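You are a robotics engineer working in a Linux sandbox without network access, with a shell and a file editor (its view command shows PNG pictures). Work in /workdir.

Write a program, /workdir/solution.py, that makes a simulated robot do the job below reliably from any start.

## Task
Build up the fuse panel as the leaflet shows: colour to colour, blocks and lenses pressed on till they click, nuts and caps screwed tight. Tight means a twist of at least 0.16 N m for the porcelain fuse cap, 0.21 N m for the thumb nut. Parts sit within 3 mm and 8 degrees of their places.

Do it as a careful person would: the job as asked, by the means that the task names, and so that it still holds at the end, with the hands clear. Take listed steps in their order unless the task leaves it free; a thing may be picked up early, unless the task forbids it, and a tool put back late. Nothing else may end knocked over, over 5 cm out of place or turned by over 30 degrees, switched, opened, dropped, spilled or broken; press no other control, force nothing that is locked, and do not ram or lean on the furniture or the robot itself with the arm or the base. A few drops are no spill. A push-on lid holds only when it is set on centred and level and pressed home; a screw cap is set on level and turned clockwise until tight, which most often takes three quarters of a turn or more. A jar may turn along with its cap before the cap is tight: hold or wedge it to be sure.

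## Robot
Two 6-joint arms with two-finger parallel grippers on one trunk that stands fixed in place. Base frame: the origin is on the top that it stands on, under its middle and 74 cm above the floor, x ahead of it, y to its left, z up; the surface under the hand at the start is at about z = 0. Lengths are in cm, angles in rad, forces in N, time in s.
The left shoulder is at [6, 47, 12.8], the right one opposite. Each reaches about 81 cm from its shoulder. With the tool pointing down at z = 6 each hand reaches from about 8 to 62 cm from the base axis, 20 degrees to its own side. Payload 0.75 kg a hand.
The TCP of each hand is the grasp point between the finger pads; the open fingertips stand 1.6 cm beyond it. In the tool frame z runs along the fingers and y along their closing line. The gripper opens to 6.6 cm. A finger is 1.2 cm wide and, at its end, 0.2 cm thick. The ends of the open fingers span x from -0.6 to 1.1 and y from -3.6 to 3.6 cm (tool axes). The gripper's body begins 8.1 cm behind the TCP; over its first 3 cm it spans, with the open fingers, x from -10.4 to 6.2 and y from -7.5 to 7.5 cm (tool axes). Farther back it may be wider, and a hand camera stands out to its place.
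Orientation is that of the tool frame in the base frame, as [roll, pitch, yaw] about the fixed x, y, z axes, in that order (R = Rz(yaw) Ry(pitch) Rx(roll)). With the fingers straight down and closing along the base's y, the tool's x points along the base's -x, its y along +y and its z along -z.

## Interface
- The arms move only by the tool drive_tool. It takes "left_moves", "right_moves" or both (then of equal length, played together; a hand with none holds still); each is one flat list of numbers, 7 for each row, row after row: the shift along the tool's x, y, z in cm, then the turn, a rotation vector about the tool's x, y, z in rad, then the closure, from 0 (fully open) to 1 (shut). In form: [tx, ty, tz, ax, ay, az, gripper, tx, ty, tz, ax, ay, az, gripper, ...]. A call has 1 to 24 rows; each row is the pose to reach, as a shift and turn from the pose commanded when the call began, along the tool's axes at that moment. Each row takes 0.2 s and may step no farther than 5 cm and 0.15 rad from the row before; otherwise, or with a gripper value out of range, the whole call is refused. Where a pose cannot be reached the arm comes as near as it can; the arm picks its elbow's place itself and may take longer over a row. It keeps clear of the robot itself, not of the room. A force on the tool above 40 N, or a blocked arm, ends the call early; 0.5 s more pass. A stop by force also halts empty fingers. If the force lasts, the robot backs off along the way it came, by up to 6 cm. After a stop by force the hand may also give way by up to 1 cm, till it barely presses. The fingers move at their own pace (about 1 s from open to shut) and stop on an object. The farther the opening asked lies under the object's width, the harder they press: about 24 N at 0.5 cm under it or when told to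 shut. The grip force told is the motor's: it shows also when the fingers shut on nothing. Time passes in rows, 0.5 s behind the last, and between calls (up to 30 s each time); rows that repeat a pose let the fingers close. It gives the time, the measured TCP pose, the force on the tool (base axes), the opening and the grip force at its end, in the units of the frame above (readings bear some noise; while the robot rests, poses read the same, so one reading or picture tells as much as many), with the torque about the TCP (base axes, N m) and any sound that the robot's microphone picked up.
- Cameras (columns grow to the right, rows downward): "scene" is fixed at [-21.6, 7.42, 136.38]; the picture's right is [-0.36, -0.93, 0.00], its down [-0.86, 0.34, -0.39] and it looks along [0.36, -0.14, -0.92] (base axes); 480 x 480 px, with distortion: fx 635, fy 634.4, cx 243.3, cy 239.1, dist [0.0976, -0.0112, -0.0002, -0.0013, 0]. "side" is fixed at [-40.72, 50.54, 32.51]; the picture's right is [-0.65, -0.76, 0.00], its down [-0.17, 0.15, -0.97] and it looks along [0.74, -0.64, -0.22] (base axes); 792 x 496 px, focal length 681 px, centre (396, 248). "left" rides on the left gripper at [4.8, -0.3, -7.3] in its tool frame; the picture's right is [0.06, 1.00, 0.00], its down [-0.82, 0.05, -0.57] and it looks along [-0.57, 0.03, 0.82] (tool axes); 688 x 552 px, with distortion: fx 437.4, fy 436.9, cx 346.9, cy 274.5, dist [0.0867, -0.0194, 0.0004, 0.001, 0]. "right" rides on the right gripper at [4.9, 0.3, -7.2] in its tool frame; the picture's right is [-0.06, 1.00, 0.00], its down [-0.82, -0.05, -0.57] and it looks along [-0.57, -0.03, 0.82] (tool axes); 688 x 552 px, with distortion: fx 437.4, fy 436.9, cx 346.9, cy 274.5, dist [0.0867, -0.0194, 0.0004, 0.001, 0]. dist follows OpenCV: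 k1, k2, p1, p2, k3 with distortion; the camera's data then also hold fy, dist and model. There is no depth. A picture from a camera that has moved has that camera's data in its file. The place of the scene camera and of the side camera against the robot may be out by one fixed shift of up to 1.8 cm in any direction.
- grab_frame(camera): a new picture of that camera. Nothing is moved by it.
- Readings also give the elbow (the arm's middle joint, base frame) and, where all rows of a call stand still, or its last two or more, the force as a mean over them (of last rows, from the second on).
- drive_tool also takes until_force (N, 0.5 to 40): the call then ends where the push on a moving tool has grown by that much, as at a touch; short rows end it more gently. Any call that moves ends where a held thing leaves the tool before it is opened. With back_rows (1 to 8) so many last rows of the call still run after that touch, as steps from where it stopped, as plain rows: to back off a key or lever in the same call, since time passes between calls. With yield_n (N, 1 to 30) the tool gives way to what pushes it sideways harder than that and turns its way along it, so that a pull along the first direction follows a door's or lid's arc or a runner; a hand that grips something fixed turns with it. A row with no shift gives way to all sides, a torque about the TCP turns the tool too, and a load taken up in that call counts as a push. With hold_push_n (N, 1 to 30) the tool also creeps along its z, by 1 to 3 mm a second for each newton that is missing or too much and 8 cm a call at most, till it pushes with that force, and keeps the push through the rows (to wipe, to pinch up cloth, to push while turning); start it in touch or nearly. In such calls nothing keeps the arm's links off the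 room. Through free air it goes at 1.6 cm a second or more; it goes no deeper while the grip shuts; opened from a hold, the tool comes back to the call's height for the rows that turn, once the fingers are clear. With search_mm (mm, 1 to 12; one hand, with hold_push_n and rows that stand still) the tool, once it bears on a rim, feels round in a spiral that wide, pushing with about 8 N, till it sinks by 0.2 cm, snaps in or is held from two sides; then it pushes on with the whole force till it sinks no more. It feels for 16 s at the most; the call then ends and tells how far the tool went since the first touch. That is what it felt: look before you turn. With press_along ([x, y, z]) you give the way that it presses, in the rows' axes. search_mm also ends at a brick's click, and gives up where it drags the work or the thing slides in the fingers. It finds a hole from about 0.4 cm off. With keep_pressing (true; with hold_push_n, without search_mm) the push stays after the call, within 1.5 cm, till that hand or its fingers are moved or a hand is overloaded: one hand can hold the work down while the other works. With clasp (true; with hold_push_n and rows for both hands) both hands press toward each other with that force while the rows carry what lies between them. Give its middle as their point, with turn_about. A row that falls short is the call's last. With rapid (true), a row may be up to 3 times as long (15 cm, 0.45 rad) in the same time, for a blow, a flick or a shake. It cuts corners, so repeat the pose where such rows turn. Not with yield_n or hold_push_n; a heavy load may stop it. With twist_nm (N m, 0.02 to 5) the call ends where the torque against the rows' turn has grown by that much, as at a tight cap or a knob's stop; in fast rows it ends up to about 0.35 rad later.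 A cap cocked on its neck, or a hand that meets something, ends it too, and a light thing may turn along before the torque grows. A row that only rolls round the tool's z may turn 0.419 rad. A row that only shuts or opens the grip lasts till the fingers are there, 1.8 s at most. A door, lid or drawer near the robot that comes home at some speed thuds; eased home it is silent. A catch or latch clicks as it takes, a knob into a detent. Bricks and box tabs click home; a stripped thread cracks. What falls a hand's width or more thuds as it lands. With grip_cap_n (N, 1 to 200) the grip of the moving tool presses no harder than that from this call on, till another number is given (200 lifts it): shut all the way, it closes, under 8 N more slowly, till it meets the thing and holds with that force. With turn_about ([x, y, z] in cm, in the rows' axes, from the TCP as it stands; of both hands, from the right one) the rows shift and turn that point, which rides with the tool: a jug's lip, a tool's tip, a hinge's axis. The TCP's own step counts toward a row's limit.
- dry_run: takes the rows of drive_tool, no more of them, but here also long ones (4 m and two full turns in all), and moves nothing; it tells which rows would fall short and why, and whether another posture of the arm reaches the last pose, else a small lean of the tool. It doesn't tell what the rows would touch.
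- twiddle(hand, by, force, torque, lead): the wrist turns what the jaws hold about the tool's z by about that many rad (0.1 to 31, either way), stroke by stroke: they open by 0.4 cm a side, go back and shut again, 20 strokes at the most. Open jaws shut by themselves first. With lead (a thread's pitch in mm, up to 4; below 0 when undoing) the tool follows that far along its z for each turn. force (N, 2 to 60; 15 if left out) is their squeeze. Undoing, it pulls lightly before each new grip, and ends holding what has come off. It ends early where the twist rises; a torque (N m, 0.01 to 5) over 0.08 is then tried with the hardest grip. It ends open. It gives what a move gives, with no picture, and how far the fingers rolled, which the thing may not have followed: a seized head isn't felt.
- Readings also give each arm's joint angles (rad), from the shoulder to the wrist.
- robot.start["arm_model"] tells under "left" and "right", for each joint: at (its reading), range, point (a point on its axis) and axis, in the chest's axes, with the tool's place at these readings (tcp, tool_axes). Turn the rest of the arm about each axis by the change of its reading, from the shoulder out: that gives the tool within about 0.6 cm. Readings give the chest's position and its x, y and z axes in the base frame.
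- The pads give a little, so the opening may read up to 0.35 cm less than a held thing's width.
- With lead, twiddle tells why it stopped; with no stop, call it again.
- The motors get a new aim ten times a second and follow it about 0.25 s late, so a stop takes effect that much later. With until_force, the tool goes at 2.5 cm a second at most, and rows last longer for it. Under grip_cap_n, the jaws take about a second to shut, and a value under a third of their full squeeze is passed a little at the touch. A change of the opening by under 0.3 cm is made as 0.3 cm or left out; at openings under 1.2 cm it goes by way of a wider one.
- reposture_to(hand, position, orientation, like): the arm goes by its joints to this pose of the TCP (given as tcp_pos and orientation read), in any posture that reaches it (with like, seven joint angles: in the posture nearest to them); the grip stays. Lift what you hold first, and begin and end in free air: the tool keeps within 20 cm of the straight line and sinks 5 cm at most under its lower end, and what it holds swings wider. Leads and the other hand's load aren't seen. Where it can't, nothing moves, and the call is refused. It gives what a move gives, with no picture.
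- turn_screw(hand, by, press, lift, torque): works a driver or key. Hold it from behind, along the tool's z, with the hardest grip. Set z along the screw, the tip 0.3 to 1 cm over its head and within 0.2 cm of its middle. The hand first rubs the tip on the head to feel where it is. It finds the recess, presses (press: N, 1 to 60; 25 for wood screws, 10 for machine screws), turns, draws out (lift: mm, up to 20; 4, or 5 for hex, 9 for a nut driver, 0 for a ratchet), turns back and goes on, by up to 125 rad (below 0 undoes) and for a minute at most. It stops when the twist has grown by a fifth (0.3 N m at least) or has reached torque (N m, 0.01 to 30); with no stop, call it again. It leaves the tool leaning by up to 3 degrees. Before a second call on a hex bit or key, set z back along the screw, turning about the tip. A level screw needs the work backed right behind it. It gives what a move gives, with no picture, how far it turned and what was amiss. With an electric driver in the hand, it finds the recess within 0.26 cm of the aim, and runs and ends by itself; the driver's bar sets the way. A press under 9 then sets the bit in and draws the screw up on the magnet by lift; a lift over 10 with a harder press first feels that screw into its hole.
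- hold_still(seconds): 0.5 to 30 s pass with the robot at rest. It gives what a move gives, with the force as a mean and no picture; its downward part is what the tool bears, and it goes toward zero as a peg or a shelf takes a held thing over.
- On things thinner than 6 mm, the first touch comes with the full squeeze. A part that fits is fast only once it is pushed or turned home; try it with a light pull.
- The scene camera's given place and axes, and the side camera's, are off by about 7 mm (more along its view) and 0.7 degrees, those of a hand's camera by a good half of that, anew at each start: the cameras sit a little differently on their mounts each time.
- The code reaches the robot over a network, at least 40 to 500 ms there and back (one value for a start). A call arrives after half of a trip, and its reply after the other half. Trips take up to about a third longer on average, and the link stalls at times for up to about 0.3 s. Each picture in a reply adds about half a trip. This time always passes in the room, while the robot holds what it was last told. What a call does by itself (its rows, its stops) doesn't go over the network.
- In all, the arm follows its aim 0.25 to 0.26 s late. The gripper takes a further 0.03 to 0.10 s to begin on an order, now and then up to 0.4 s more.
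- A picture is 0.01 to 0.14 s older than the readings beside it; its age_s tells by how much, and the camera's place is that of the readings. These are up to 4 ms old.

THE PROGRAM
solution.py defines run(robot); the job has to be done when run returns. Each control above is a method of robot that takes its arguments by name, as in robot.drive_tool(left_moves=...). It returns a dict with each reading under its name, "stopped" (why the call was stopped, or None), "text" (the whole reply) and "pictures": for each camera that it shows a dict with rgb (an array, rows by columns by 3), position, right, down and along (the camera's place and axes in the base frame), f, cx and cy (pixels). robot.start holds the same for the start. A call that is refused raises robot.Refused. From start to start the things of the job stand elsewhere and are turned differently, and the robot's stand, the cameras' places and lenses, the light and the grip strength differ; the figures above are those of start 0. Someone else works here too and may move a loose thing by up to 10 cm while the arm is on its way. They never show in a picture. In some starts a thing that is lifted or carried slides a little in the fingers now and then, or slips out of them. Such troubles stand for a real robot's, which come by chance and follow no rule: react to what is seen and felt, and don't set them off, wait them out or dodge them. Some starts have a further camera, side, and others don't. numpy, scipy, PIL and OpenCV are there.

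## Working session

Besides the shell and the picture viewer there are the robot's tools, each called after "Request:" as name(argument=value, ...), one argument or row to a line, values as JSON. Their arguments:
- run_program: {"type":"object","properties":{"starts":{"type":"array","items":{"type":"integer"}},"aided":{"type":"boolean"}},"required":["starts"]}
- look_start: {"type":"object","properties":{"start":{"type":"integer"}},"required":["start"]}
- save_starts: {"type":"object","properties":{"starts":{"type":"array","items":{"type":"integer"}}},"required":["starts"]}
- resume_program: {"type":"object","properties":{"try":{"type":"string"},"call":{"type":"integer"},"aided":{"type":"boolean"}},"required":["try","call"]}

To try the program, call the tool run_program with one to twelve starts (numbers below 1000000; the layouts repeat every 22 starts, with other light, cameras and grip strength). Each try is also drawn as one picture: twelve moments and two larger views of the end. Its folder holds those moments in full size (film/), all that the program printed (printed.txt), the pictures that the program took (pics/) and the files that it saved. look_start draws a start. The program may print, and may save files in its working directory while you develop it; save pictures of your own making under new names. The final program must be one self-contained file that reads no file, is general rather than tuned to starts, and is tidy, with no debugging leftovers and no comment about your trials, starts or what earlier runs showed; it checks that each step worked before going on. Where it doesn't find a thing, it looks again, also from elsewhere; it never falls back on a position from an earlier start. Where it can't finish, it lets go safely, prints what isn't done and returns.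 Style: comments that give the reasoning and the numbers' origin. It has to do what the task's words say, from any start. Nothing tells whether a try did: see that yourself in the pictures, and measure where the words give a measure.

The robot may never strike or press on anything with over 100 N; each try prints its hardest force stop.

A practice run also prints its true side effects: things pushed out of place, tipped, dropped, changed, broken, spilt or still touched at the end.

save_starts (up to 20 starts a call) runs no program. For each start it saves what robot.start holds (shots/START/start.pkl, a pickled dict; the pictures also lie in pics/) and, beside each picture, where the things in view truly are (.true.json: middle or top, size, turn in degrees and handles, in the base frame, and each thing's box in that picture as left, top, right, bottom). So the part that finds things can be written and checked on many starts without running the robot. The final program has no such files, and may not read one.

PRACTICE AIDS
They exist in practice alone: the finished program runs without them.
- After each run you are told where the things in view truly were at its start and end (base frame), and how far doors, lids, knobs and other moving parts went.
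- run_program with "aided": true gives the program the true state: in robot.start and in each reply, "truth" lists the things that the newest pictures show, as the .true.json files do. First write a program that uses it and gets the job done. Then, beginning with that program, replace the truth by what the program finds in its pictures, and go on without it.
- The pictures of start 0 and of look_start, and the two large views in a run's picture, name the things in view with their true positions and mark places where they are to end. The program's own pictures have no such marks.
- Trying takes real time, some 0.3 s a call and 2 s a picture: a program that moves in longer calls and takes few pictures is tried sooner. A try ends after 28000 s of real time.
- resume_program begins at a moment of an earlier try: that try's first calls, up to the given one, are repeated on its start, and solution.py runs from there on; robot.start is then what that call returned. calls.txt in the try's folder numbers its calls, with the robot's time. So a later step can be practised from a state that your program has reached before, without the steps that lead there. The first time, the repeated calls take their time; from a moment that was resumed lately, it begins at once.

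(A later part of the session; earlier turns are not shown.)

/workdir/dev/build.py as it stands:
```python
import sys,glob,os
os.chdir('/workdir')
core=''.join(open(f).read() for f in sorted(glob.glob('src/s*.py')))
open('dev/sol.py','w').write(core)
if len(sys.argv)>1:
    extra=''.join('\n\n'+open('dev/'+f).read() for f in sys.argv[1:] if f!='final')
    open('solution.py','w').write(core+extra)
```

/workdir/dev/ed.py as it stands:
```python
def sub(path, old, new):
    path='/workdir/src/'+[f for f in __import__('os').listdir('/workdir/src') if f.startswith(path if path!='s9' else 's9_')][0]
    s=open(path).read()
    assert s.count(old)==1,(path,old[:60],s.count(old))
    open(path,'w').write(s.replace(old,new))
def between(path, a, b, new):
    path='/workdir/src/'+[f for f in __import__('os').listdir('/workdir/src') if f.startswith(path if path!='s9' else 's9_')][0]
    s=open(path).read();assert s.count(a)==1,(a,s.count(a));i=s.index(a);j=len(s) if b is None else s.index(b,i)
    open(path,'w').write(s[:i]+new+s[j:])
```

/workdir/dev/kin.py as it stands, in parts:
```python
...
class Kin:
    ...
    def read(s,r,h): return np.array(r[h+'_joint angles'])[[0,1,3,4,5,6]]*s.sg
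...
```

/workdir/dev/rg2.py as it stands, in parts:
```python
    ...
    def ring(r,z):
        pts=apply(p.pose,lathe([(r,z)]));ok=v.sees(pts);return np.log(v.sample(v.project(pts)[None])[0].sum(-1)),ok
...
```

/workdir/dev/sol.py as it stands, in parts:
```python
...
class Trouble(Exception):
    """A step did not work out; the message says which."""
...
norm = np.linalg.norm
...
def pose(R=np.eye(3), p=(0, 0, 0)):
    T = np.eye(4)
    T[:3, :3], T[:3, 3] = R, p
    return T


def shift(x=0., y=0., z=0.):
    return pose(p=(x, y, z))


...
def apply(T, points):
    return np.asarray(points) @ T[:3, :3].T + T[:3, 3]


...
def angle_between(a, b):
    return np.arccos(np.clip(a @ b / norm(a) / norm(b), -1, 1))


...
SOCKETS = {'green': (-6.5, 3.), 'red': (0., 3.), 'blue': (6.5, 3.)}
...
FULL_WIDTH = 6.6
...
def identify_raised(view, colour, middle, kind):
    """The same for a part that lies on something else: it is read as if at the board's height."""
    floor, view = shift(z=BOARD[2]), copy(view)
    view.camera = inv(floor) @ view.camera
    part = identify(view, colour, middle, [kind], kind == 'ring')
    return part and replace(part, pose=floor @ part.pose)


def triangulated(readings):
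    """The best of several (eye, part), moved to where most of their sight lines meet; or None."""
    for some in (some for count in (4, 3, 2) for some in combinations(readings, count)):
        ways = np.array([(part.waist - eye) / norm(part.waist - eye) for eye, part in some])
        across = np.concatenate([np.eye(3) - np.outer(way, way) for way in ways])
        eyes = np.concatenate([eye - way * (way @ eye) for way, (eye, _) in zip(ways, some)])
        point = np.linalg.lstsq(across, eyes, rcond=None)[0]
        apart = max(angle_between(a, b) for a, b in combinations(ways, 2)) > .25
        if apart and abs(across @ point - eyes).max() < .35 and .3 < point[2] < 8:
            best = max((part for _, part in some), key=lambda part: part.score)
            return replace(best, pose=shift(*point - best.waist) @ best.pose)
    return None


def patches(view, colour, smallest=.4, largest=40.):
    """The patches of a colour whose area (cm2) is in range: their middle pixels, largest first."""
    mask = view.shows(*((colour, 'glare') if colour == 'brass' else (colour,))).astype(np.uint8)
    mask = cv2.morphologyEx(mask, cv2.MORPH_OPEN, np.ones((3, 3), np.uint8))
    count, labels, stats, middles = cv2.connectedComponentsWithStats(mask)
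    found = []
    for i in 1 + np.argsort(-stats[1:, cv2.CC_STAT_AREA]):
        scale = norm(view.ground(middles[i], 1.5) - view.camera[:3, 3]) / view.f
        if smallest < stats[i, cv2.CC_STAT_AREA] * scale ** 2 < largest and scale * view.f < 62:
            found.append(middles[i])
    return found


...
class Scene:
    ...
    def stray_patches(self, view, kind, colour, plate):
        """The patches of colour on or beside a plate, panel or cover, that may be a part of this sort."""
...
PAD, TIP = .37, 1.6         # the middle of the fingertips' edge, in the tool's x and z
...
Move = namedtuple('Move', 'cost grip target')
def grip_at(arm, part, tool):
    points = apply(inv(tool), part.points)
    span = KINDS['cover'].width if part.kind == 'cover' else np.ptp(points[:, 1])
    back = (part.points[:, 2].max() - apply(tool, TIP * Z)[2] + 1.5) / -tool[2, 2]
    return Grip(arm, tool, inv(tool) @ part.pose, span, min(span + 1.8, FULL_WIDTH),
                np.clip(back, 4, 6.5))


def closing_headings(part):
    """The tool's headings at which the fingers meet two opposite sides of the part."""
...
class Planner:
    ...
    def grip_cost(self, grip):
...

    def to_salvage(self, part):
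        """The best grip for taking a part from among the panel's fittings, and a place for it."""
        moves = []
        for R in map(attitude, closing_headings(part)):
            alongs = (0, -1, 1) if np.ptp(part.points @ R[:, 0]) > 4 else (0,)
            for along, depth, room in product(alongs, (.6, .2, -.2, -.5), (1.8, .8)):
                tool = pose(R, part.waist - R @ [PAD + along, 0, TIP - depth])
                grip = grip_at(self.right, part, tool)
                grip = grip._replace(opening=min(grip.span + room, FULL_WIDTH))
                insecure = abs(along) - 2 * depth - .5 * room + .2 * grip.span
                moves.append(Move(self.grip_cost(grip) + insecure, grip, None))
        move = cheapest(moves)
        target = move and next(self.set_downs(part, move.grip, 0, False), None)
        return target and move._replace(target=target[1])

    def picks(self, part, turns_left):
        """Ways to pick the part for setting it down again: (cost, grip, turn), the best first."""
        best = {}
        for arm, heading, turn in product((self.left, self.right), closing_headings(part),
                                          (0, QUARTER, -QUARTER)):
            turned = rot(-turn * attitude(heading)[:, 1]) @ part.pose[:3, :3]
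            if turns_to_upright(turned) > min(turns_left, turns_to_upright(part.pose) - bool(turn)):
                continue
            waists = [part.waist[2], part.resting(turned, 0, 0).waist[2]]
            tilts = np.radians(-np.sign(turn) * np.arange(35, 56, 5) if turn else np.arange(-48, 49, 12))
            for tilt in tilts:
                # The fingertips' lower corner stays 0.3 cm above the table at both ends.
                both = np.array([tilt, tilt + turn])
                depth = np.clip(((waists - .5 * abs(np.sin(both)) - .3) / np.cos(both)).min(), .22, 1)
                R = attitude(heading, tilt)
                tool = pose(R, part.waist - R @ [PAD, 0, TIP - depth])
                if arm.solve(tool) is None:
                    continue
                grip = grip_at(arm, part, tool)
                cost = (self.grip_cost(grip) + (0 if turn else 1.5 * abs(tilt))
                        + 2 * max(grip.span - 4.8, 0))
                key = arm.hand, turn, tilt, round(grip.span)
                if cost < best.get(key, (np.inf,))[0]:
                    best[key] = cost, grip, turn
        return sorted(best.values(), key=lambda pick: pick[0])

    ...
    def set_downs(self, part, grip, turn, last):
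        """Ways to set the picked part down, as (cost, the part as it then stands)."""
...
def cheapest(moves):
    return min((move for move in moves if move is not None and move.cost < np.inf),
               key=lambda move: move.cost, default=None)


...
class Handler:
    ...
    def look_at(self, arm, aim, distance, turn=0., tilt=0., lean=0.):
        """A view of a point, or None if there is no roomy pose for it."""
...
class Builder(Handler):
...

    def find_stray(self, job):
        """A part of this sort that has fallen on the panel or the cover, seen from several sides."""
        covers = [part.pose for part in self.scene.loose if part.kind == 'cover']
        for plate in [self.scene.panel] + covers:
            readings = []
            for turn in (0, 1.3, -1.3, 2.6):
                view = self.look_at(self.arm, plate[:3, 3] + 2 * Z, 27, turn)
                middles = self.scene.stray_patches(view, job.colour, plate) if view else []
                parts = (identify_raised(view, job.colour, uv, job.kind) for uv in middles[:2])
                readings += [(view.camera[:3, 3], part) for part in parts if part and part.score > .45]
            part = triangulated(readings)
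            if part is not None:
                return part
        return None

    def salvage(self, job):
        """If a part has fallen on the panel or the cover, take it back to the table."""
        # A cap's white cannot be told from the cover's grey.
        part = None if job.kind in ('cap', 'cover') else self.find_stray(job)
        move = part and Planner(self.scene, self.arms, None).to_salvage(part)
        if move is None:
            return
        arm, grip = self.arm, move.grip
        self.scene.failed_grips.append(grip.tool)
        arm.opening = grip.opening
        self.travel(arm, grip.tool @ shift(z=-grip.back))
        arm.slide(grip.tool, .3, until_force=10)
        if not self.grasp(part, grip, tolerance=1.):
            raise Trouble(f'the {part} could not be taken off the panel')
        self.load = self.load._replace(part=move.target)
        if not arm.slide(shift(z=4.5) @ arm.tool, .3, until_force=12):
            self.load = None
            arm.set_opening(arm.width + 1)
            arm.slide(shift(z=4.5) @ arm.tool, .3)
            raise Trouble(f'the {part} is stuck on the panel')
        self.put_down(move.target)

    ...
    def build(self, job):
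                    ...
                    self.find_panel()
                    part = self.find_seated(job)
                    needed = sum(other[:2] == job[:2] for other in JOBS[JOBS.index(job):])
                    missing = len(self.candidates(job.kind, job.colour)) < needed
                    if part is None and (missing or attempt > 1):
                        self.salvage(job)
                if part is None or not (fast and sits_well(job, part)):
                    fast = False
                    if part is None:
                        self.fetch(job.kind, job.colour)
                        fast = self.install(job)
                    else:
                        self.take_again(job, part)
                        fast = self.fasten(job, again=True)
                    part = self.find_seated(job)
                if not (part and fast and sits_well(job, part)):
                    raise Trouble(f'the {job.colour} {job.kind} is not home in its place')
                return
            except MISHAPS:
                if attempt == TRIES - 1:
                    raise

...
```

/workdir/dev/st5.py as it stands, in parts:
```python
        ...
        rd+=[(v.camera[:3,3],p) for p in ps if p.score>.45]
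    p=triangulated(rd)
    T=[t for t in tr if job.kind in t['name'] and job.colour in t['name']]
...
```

```bash
cd /workdir/dev; cat > /tmp/e11.py <<'EOF'
from ed import *
between('s5',"def triangulated(","def patches(",'''def triangulated(readings):
    """For each few of the readings (eye, part) whose sight lines meet: (support, the part there)."""
    for some in (*combinations(readings, 3), *combinations(readings, 2)):
        ways = np.array([(part.waist - eye) / norm(part.waist - eye) for eye, part in some])
        across = np.concatenate([np.eye(3) - np.outer(way, way) for way in ways])
        eyes = np.concatenate([eye - way * (way @ eye) for way, (eye, _) in zip(ways, some)])
        point = np.linalg.lstsq(across, eyes, rcond=None)[0]
        apart = max(angle_between(a, b) for a, b in combinations(ways, 2)) > .25
        if apart and abs(across @ point - eyes).max() < .35 and .3 < point[2] < 8:
            best = max((part for _, part in some), key=lambda part: part.score)
            yield (sum(part.score - .3 for _, part in some),
                   replace(best, pose=shift(*point - best.waist) @ best.pose))


''')
between('s9',"    def find_stray(self","    def salvage(self",'''    def find_stray(self, job):
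        """A part of this sort on or beside the panel or the cover, as seen from several sides."""
        scene, readings = self.scene, []
        for plate in [scene.panel] + [part.pose for part in scene.loose if part.kind == 'cover']:
            for half, turn in product((-6, 6), (0, 1.6, -1.6)):
                view = self.look_at(self.arm, apply(plate, [half, 0, 2]), 27, turn)
                middles = scene.stray_patches(view, job.kind, job.colour, plate) if view else []
                parts = (identify_raised(view, job.colour, uv, job.kind) for uv in middles[:3])
                readings += [(view.camera[:3, 3], part) for part in parts if part and part.score > .45]
            # The coloured floor in a socket's neck may pass for a ring.
            necks = apply(scene.panel, [[*place, 3.1] for place in SOCKETS.values()])
            strays = [(support, part) for support, part in triangulated(readings)
                      if norm(necks - part.waist, axis=1).min() > 1.1]
            if strays:
                return max(strays, key=lambda stray: stray[0])[1]
        return None

''')
sub('s9',"""        move = part and Planner(self.scene, self.arms, None).to_salvage(part)
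        if move is None:
            return
        arm, grip = self.arm, move.grip
""","""        if part is None:
            return
        self.scene.loose = [other for other in self.scene.loose if other.kind != part.kind
                            or norm((other.waist - part.waist)[:2]) > 2]
        move = Planner(self.scene, self.arms, None).to_free(part)
        if move is None:
            raise Trouble(f'the {part} has fallen where it cannot be gripped')
        arm, grip = move.grip.arm, move.grip
""")
sub('s9',"tolerance=1.):","tolerance=1.4):     # a cartridge's tip is 1.25 cm long")
between('s7',"    def to_salvage(self","    def picks(self",'''    def to_free(self, part):
        """The best grip for taking a part out of a tight spot, and a roomy place for it."""
        moves = []
        for arm, R in product((self.left, self.right), map(attitude, closing_headings(part))):
            alongs = (0, -1, 1) if np.ptp(part.points @ R[:, 0]) > 4 else (0, -.4, .4)
            for along, depth, room in product(alongs, (.6, .2, -.2, -.5), (1.8, .8)):
                tool = pose(R, part.waist - R @ [PAD + along, 0, TIP - depth])
                grip = grip_at(arm, part, tool)
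                grip = grip._replace(opening=min(grip.span + room, FULL_WIDTH))
                insecure = 2 * abs(along) / max(alongs) - 2 * depth - .5 * room + .2 * grip.span
                moves.append(Move(self.grip_cost(grip) + insecure, grip, None))
        move = cheapest(moves)
        target = move and next(self.set_downs(part, move.grip, 0, False), None)
        return target and move._replace(target=target[1])

''')
EOF
PYTHONPATH=. python3 /tmp/e11.py; python3 build.py; python3 - <<'EOF'
s=open('st5.py').read()
s=s.replace("p=triangulated(rd)","necks=apply(b.scene.panel,[[*pl,3.1] for pl in SOCKETS.values()]);ss=[x for x in triangulated(rd) if norm(necks-x[1].waist,axis=1).min()>1.1];p=max(ss,key=lambda x:x[0])[1] if ss else None\n    b.scene.loose=[o for o in b.scene.loose if (o.kind,o.colour)!=job[:2]];import time;t0=time.time();mv=p and Planner(b.scene,b.arms,None).to_free(p);txt=mv and '%s %.1f op %.1f/%.1f tipz %.1f %.1fs'%(mv.grip.arm.hand,mv.cost,mv.grip.opening,mv.grip.span,apply(mv.grip.tool,TIP*Z)[2],time.time()-t0)")
open('st5.py','w').write(s)
EOF
python3 st5.py 2>&1 | sed 's/array//g'
```

```text
6_start4 570 cartridge None [(([ 16.3, -11.8,   1.1]), 90)] -> (([ 16.21, -11.97,   1.47]), 90)
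6_start6 196 block right 1.7 op 3.9/2.1 tipz 0.7 0.1s [(([ 45.8, -22. ,   1.2]), 90)] -> (([ 45.47, -21.84,   1.25]), 90)
6_start8 177 block right -0.5 op 3.9/2.1 tipz 0.5 0.1s [(([38.2, -6.5,  1. ]), 76)] -> (([38.21, -6.85,  0.71]), 90)
6_start8 547 ring right -1.6 op 4.3/2.5 tipz 1.8 0.2s [(([26.1, -9.2,  2.4]), 180)] -> (([26.16, -9.56,  2.29]), 0)
6_start11 170 block right -0.1 op 3.9/2.1 tipz 1.8 0.1s [(([35. , -8.2,  1.1]), 0)] -> (([34.68, -8.71,  1.59]), 90)
6_start11 517 cartridge right -0.6 op 5.6/4.8 tipz 1.9 0.1s [(([ 24.8, -10. ,   2.6]), 90)] -> (([24.43, -9.79,  2.5 ]), 90)
6_start13 362 ring right -0.1 op 3.6/1.8 tipz 4.4 0.1s [(([20.6, -3. ,  2.4]), 0)] -> (([30.73, -8.5 ,  4.15]), 90)
6_start13 870 cartridge right -1.7 op 3.9/2.1 tipz 4.1 0.4s [(([23.7, -6.7,  3.9]), 0)] -> (([23.91, -6.71,  3.88]), 0)
6_start16 311 ring right -0.9 op 3.6/1.8 tipz 4.4 0.1s [(([  9. , -15.9,   4.5]), 47)] -> (([  8.64, -16.12,   4.57]), 90)
5_start0 163 block right -1.2 op 6.4/4.6 tipz 2.2 0.1s [(([29.5, -3.5,  2.9]), 90)] -> (([30.14, -3.45,  2.78]), 90)
5_start0 274 ring None [(([ 41.7, -15.7,   1.6]), 90)] -> None
5_start0 387 cartridge None [(([37.9, -8.1,  1.4]), 89)] -> None
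5_start1 187 block None [(([ 35. , -13.8,   0.9]), 77)] -> None
5_start1 276 ring None [(([ 20.5, -16.6,   2.4]), 180)] -> None
5_start1 411 cartridge right -1.7 op 3.9/2.1 tipz 5.8 0.4s [(([  9.2, -22.2,   5.5]), 0)] -> (([  9.16, -21.93,   5.63]), 0)
5_start2 191 block None [(([ 41.6, -19.3,   1.2]), 90)] -> None
5_start2 270 ring right -0.9 op 3.6/1.8 tipz 4.1 0.1s [(([ 25.2, -16.4,   4.5]), 40)] -> (([ 25.05, -16.17,   4.29]), 90)
5_start2 402 cartridge right -0.0 op 2.9/2.1 tipz 2.7 0.1s [(([ 20.8, -26.1,   2.6]), 90)] -> (([ 20.51, -25.77,   2.86]), 90)
5_start3 360 ring None [(([ 58.7, -47.1,   0.9]), 180)] -> None
5_start3 454 cartridge None [(([ 29.4, -21.6,   1.4]), 91)] -> None
5_start5 281 ring right -1.1 op 4.3/2.5 tipz 1.8 0.2s [(([ 26.4, -17.7,   2.4]), 0)] -> (([ 25.81, -17.55,   2.31]), 0)
5_start5 392 cartridge right 2.4 op 6.6/4.8 tipz 2.2 0.1s [(([ 25.4, -22.5,   2.6]), 90)] -> (([ 24.78, -22.28,   2.8 ]), 90)
5_start7 184 block None [(([20.9, -1.2,  2.3]), 90)] -> (([20.63, -1.17,  2.16]), 90)
5_start7 297 ring right -1.6 op 4.3/2.5 tipz 3.5 0.3s [(([ 28.2, -15.9,   4. ]), 3)] -> (([ 27.92, -15.92,   3.94]), 0)
5_start7 403 cartridge right -1.7 op 3.9/2.1 tipz 5.6 0.5s [(([ 28.5, -18.2,   5.5]), 0)] -> (([ 28.33, -18.17,   5.38]), 0)
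```

```bash
cd /workdir; ls; ls dev | head -80; wc -l src/*
```

```text
dev
pics
runs
shots
solution.py
src
src_014
src_015
start0
states
v
a1.py
a2.py
a3.py
a4.py
a5.py
a6.py
a7.py
b1.py
b2.py
ba.py
ba2.py
build.py
c1.py
c2.py
c3.py
c4.py
c5.py
c6.py
c7.py
c8.py
d1.py
d2.py
d3.py
d4.py
data.py
e1.py
e20.py
e21.py
e40.py
e41.py
e42.py
ed.py
exp1.py
exp2.py
exp3.py
exp4.py
exp5.py
exp5b.py
exp6.py
exp7.py
f1.py
f2.py
f3.py
f4.py
f5.py
f6.py
f7.py
fing.pkl
g.pkl
g1.py
g10.py
g2.pkl
g2.py
g3.py
g4.py
g5.py
g6.py
g7.py
g8.py
g9.py
geo.py
h1.py
i1.py
i2.py
i3.py
i4.py
i5.py
i6.py
i7.py
j1.py
k1.py
k2.py
k3.py
k4.py
k5.py
k6.py
kin.py
log.py
m1.py
m2.py
    15 src/s0_about.py
   176 src/s1_geometry.py
   158 src/s2_models.py
   334 src/s3_vision.py
   232 src/s4_arm.py
   255 src/s5_parts.py
   153 src/s6_scene.py
   337 src/s7_motion.py
   336 src/s8_handling.py
   446 src/s9_building.py
    23 src/s9z_run.py
  2465 total
```

```bash
cd /workdir/src; cat s0_about* s1_geometry* s2_models*
```

```text
"""Builds up the fuse panel as its leaflet shows.

The order is the leaflet's: terminal blocks, gauge rings, cartridges, cover,
thumb nuts, lenses, fuse caps. Only the hands' cameras are used.

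1. Both hands look over the table. Views of the panel from many postures
   calibrate each arm, whose readings are some degrees off.
2. Each part is looked at again just before it is picked. If it lies on its
   side or out of the right hand's reach, it is first set down anew.
3. Over its place, part and panel are measured in one picture, so that the
   arm's remaining error cancels.
4. A part counts as built in when it was felt to be fast (a click, its depth,
   the twist) and is then seen to sit well. If not, the step is taken up again
   from what the camera shows.
"""
from collections import namedtuple
from contextlib import suppress
from copy import copy
from dataclasses import dataclass, replace
from functools import lru_cache
from itertools import combinations, groupby, islice, product

import cv2
import numpy as np
from scipy.optimize import least_squares
from scipy.spatial.transform import Rotation

cv2.setNumThreads(1)


class Trouble(Exception):
    """A step did not work out; the message says which."""


class Slipped(Trouble):
    """The robot reports that the held thing has left the fingers."""


# A fit to a picture that shows something unforeseen may also fail in its arithmetic.
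MISHAPS = (Trouble, ArithmeticError, ValueError, cv2.error)


# ---------------------------------------------------------------- geometry
# Poses are 4 x 4 matrices; lengths are in cm, angles in rad.

X, Y, Z = np.eye(3)
norm = np.linalg.norm


def rot_x(a):
    c, s = np.cos(a), np.sin(a)
    return np.array([[1, 0, 0], [0, c, -s], [0, s, c]])


def rot_y(a):
    c, s = np.cos(a), np.sin(a)
    return np.array([[c, 0, s], [0, 1, 0], [-s, 0, c]])


def rot_z(a):
    c, s = np.cos(a), np.sin(a)
    return np.array([[c, -s, 0], [s, c, 0], [0, 0, 1]])


def rot(vector):
    return cv2.Rodrigues(np.array(vector, float))[0]


def rotvec(R):
    return Rotation.from_matrix(R).as_rotvec()


def pose(R=np.eye(3), p=(0, 0, 0)):
    T = np.eye(4)
    T[:3, :3], T[:3, 3] = R, p
    return T


def shift(x=0., y=0., z=0.):
    return pose(p=(x, y, z))


def inv(T):
    return pose(T[:3, :3].T, -T[:3, :3].T @ T[:3, 3])


def apply(T, points):
    return np.asarray(points) @ T[:3, :3].T + T[:3, 3]


def nudged(T, step):
    """T shifted by step[:3] and turned about its own origin by step[3:], in the outer axes."""
    return pose(rot(step[3:]) @ T[:3, :3], T[:3, 3] + step[:3])


def difference(T, origin):
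    """The step that nudges origin to T."""
    return np.r_[T[:3, 3] - origin[:3, 3], rotvec(T[:3, :3] @ origin[:3, :3].T)]


def angle_between(a, b):
    return np.arccos(np.clip(a @ b / norm(a) / norm(b), -1, 1))


def swing(a, b):
    """The smallest rotation that takes the direction a to the direction b."""
    axis = np.cross(a, b)
    return rot(axis / max(norm(axis), 1e-9) * angle_between(a, b))


def yaw_of(T):
    return np.arctan2(T[1, 0], T[0, 0])


def level(T):
    """The nearest pose that lies flat on the table."""
    return pose(rot_z(yaw_of(T)), T[:3, 3] * [1, 1, 0])


def wrap(a):
    return (a + np.pi) % (2 * np.pi) - np.pi


DOWN = np.diag([-1., 1., -1.])      # fingers straight down, closing along y


# -------------------------------------------------------------- kinematics
# Link lengths and joint ranges are those of robot.start["arm_model"]. Of its
# seven joints the third never moves; the other six are a waist, a shoulder,
# an elbow and a spherical wrist.

UPPER_ARM = np.array([5.955, 0., 30.])
FOREARM = 30.
HAND = 19.975
# Inside the true ranges by a margin for the readings' errors. The elbow is
# kept bent and the wrist on one side of its singularity, so that every pose
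# has one posture and straight joint paths join all postures.
JOINT_LOW = np.array([-2.95, -1.75, .45, -1.95, .3, -2.98])
JOINT_HIGH = np.array([2.95, 1.2, 3., 1.95, 2.17, 2.98])


def links(shoulder, q):
    """Elbow, wrist, the six joint axes and the tool's pose at the joint angles q."""
    waist = rot_z(q[0])
    upper = waist @ rot_y(q[1])
    fore = upper @ rot_y(q[2])
    rolled = fore @ rot_z(q[3])
    tool = rolled @ rot_y(q[4]) @ rot_z(q[5])
    elbow = shoulder + upper @ UPPER_ARM
    wrist = elbow + FOREARM * fore[:, 2]
    axes = np.array([Z, waist[:, 1], waist[:, 1], fore[:, 2], rolled[:, 1], tool[:, 2]])
    return elbow, wrist, axes, pose(tool, wrist + HAND * tool[:, 2])


def forward(shoulder, q):
    return links(shoulder, q)[3]


def inverse(shoulder, T):
    """The joint angles for the tool pose T, or None beyond the arm's length."""
    x, y, z = T[:3, 3] - HAND * T[:3, 2] - shoulder
    upper, crook = norm(UPPER_ARM), np.arctan2(UPPER_ARM[0], UPPER_ARM[2])
    cosine = (x * x + y * y + z * z - upper ** 2 - FOREARM ** 2) / (2 * upper * FOREARM)
    if abs(cosine) > 1:
        return None
    bend = np.arccos(cosine)
    q0, q2 = np.arctan2(y, x), bend + crook
    q1 = np.arctan2(np.hypot(x, y), z) - crook - np.arctan2(FOREARM * np.sin(bend),
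                                                            upper + FOREARM * cosine)
    W = (rot_z(q0) @ rot_y(q1 + q2)).T @ T[:3, :3]
    return np.array([q0, q1, q2, np.arctan2(W[1, 2], W[0, 2]),
                     np.arccos(np.clip(W[2, 2], -1, 1)), np.arctan2(W[2, 1], -W[2, 0])])


def jacobian(shoulder, q, point):
    """Shift of a point that rides on the tool, and the tool's turn, per rad of each joint."""
    elbow, wrist, axes, _ = links(shoulder, q)
    pivots = np.array([shoulder, shoulder, elbow, wrist, wrist, wrist])
    return np.r_[np.cross(axes, point - pivots).T, axes.T]


def weight_torque(shoulder, q):
    """Torque (N m) of the arm's own weight about each joint, for links of about 0.75 kg."""
    elbow, wrist, axes, tool = links(shoulder, q)
    pivots = np.array([shoulder, shoulder, elbow, wrist, wrist, wrist])
    torque = np.zeros(6)
    for centre, joints in (((shoulder + elbow) / 2, 2), ((elbow + wrist) / 2, 3),
                           (wrist + 9 * tool[:3, 2], 6)):
        lever = (centre - pivots[:joints]) / 100
        torque[:joints] += 7.3 * (lever[:, 0] * axes[:joints, 1] - lever[:, 1] * axes[:joints, 0])
    return torque


# ------------------------------------------------------------------ models
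# A model is a list of convex shapes. Dimensions were measured by fitting
# these shapes to hand-camera pictures from many sides.

# layer: higher ones cover lower ones. foot: edges below this z lie in their
# own shadow and are not used. facing: a flat mark that shows to this side only.
# glossy: a flat face that may mirror a lamp.
Shape = namedtuple('Shape', 'points colour layer foot facing glossy',
                   defaults=(0, -99., None, False))


def lathe(profile, x=0., y=0., sides=32):
    """Points of a body of revolution with the given (radius, z) profile."""
    a = np.arange(sides) * 2 * np.pi / sides
    return np.concatenate([np.c_[x + r * np.cos(a), y + r * np.sin(a), np.full(sides, z)]
                           for r, z in profile])


def box(x, y, size_x, size_y, bottom, top, rounding=0.):
    signs = np.array(list(product((-1, 1), repeat=3)))
    half = np.array([size_x, size_y, top - bottom]) / 2 - rounding
    corners = signs * half + [x, y, (bottom + top) / 2]
    if not rounding:
        return corners
    octant = [[np.cos(a) * np.cos(e), np.sin(a) * np.cos(e), np.sin(e)]
              for a in np.radians([0, 30, 60, 90]) for e in np.radians([0, 30, 60])] + [Z]
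    return (corners[:, None] + rounding * signs[:, None] * np.array(octant)).reshape(-1, 3)


# The panel's frame: x along the board, y toward the sockets, z = 0 on the table.
BOARD = (26., 13.6, 1.4)
SOCKETS = {'green': (-6.5, 3.), 'red': (0., 3.), 'blue': (6.5, 3.)}
CLIPS = {'blue': (-10.8, 2.6), 'green': (10.8, 2.6)}
LAMPS = [(-6.5, -4.2), (0., -4.2), (6.5, -4.2)]
STUDS = [(-10.8, -4.2), (10.8, -4.2)]
POSTS = [(-10.8, 6.25), (10.8, 6.25)]
NECK_TOP, SPACER_TOP, BULB_TOP, STUD_TOP = 4.01, 3.95, 5.49, 5.96
PLATE, RIB_Y, RIB_TOP = .3, -1., 1.7        # the cover's thickness, and the rib that it is held by


def bare_panel():
    top = BOARD[2]
    shapes = [Shape(box(0, 0, 25.91, 13.55, 0, top, .08), 'board', 0, 1.)]
    for x, y in SOCKETS.values():
        shapes += [Shape(box(x, y, 5.15, 5.15, top, 3.01, .2), 'white', 2, 2.5),
                   Shape(lathe([(1.65, 3.01), (1.65, 3.91), (1.55, NECK_TOP)], x, y), 'brass', 3),
                   Shape(lathe([(1.35, NECK_TOP)], x, y), 'any', 3)]
    for x, y in LAMPS:
        shapes += [Shape(lathe([(.71, top), (.71, 4.37)], x, y), 'black', 4),
                   Shape(lathe([(.54, 4.37), (.54, 5.16), (.38, BULB_TOP)], x, y), 'bulb', 4)]
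    for colour, (x, y) in CLIPS.items():
        shapes.append(Shape(box(x, y, 1.43, 4.6, top, top), colour, 1))
        for end in (-1, 1):
            shapes += [Shape(box(x, y + end * 2.1, 2.2, 1.1, top, 2.), 'any', 2),
                       Shape(box(x, y + end * 2.51, 2.2, .28, 2., 2.), 'steel', 2.5)]
    for places, radius in ((STUDS, .8), (POSTS, .4)):
        for x, y in places:
            shapes += [Shape(lathe([(radius, top), (radius, SPACER_TOP)], x, y), 'any', 4),
                       Shape(lathe([(radius, SPACER_TOP)], x, y), 'steel', 4)]
    for x, y in STUDS:
        shapes.append(Shape(lathe([(.39, SPACER_TOP), (.39, 5.76), (.24, STUD_TOP)], x, y),
                            'steel', 4))
    return shapes


def disc(radius, z, colour, x=0., y=0., layer=0, side=1, glossy=False):
    return Shape(lathe([(radius, z)], x, y), colour, layer, facing=side * Z, glossy=glossy)


@lru_cache(maxsize=None)
def part_model(kind, colour, lying=False):
    """A part's shapes, upright as it is built in, with z = 0 at its underside."""
    if kind == 'ring' and lying:        # the light falls on its wall, and its hole hardly shows
        return [Shape(lathe([(1.22, 0), (1.22, 1.78)]), colour),
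                disc(1.22, 1.78, colour), disc(1.22, 0, colour, side=-1)]
    if kind == 'ring':
        return [Shape(lathe([(1.24, 0), (1.24, 1.78)]), 'dark ' + colour, foot=.5),
                disc(1.24, 1.78, colour, glossy=True), disc(.57, 1.58, 'black', layer=1),
                disc(1.24, 0, colour, side=-1), disc(.57, 0, 'black', layer=1, side=-1)]
    if kind == 'nut':
        return [Shape(lathe([(.85, 0), (.85, .5)]), 'brass', foot=.3),
                Shape(lathe([(1.46, .5), (1.46, 1.5)]), 'dark brass', foot=.3),
                disc(1.46, 1.5, 'brass', glossy=True), disc(.42, 1.5, 'dark brass'),
                disc(1.46, .5, 'brass', side=-1, glossy=True), disc(.45, 0, 'black', side=-1)]
    if kind == 'lens':
        return [Shape(lathe([(1.04, 0), (1.04, 1.66), (.84, 1.97), (.3, 2.1)]), 'orange'),
                disc(.72, 0, 'any', side=-1)]
    if kind == 'block':
        return [Shape(box(0, 0, 1.485, 4.6, 0, 2.06, .1), colour)] + [
            disc(.26, 2.1, 'brass', y=y, layer=1) for y in (-1.45, -.48, .48, 1.45)]
    if kind == 'cartridge':
        body = [(.5, 0, 1.25, 'any'), (1.04, 1.25, 2.2, 'dark white'), (1.04, 2.2, 3.75, colour),
                (1.04, 3.75, 4.5, 'white'), (.9, 4.5, 4.8, 'steel')]
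        return [Shape(lathe([(r, low), (r, high)]), coat, glossy=coat == 'steel')
                for r, low, high, coat in body] + [disc(.535, 4.8, colour)]
    if kind == 'cap':
        return [Shape(lathe([(1.97, 0), (1.97, 1.42)]), 'brass'), disc(1.75, 0, 'any', side=-1),
                Shape(lathe([(2.07, 1.42), (2.07, 5.3), (1.77, 5.8)]), 'white'),
                disc(1.77, 5.8, 'white'), disc(.66, 5.8, 'dark grey')]
    # The cover, in the frame of the panel that it fits.
    shapes = [Shape(box(0, 0, 26, 13.6, PLATE, PLATE), 'grey'),
              Shape(box(0, RIB_Y, 17.5, .8, PLATE, RIB_TOP), 'any', 2)]
    for name, (x, y) in SOCKETS.items():
        shapes += [Shape(lathe([(2.79, PLATE)], x, y + .03, 64), name, 1),
                   Shape(lathe([(2.4, PLATE)], x, y + .03, 64), 'any', 1)]
    return shapes + [disc(radius, PLATE, 'table', x, y, 1)
                     for places, radius in ((LAMPS, .83), (STUDS, .47)) for x, y in places]


def placed(model, T, layer, floor):
    """What shows above a floor of a model that is moved into another model's frame."""
    shapes = [s._replace(points=apply(T, s.points), layer=layer + s.layer / 100, foot=floor + .1,
                         facing=None if s.facing is None else T[:3, :3] @ s.facing) for s in model]
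    return [s._replace(points=np.maximum(s.points, [-99, -99, floor]))
            for s in shapes if s.points[:, 2].max() > floor + .05]


def muted(model):
    """Shapes that hide what lies behind them, but whose own edges are not used."""
    return [shape._replace(colour='any') for shape in model]


def panel_model(built):
    """The panel with the parts built in. Their edges are not used, as they sit with some play."""
    model = bare_panel()
    layer, floor = 4, NECK_TOP
    for cover in (part for part in built if part.kind == 'cover'):
        # Little of the panel itself shows now, so it is located by its cover.
        layer, floor = 9, cover.pose[2, 3] + PLATE
        plate = [shape._replace(points=apply(cover.pose, shape.points), layer=(5, 6, 9)[shape.layer],
                                colour='any' if shape.colour == 'table' else shape.colour)
                 for shape in cover.model]
        standing = placed([shape for shape in model if shape.layer == 4], np.eye(4), layer, floor)
        model = muted(model + standing) + plate
    for part in built:
        if part.kind == 'block':
            model += muted(placed(part.model, part.pose, 2.7, 2.))
        elif part.kind != 'cover':
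            model += muted(placed(part.model, part.pose, layer, floor))
    return model


def finger_shapes(width):
    """The edges of both fingers that the hand's camera sees, in the tool's frame."""
    blade = np.array([[.873, 0, 1.6], [.873, .132, 1.6], [-.13, 0, 1.586],
                      [-2.148, .565, -4], [1.585, 1.782, -2]])
    return [Shape((blade + [0, width / 2, 0]) * [1, side, 1], 'black', foot=-1.95)
            for side in (-1, 1)]


def finger_screens(width):
    """Hulls that cover all of the fingers and their carriages in the hand's picture."""
    blade = [[.873, 0, 1.6], [.873, .132, 1.6], [-.13, 0, 1.586], [-3.05, .82, -6.5], [1.98, 2.7, -4]]
    carriage = [[2.52, .6, -4.2], [2.52, 9, -4.2], [-3.05, 9, -6.5], [-3.05, .82, -6.5]]
    return [(np.array(hull) + [0, width / 2, 0]) * [1, side, 1]
            for hull in (blade, carriage) for side in (-1, 1)]
```

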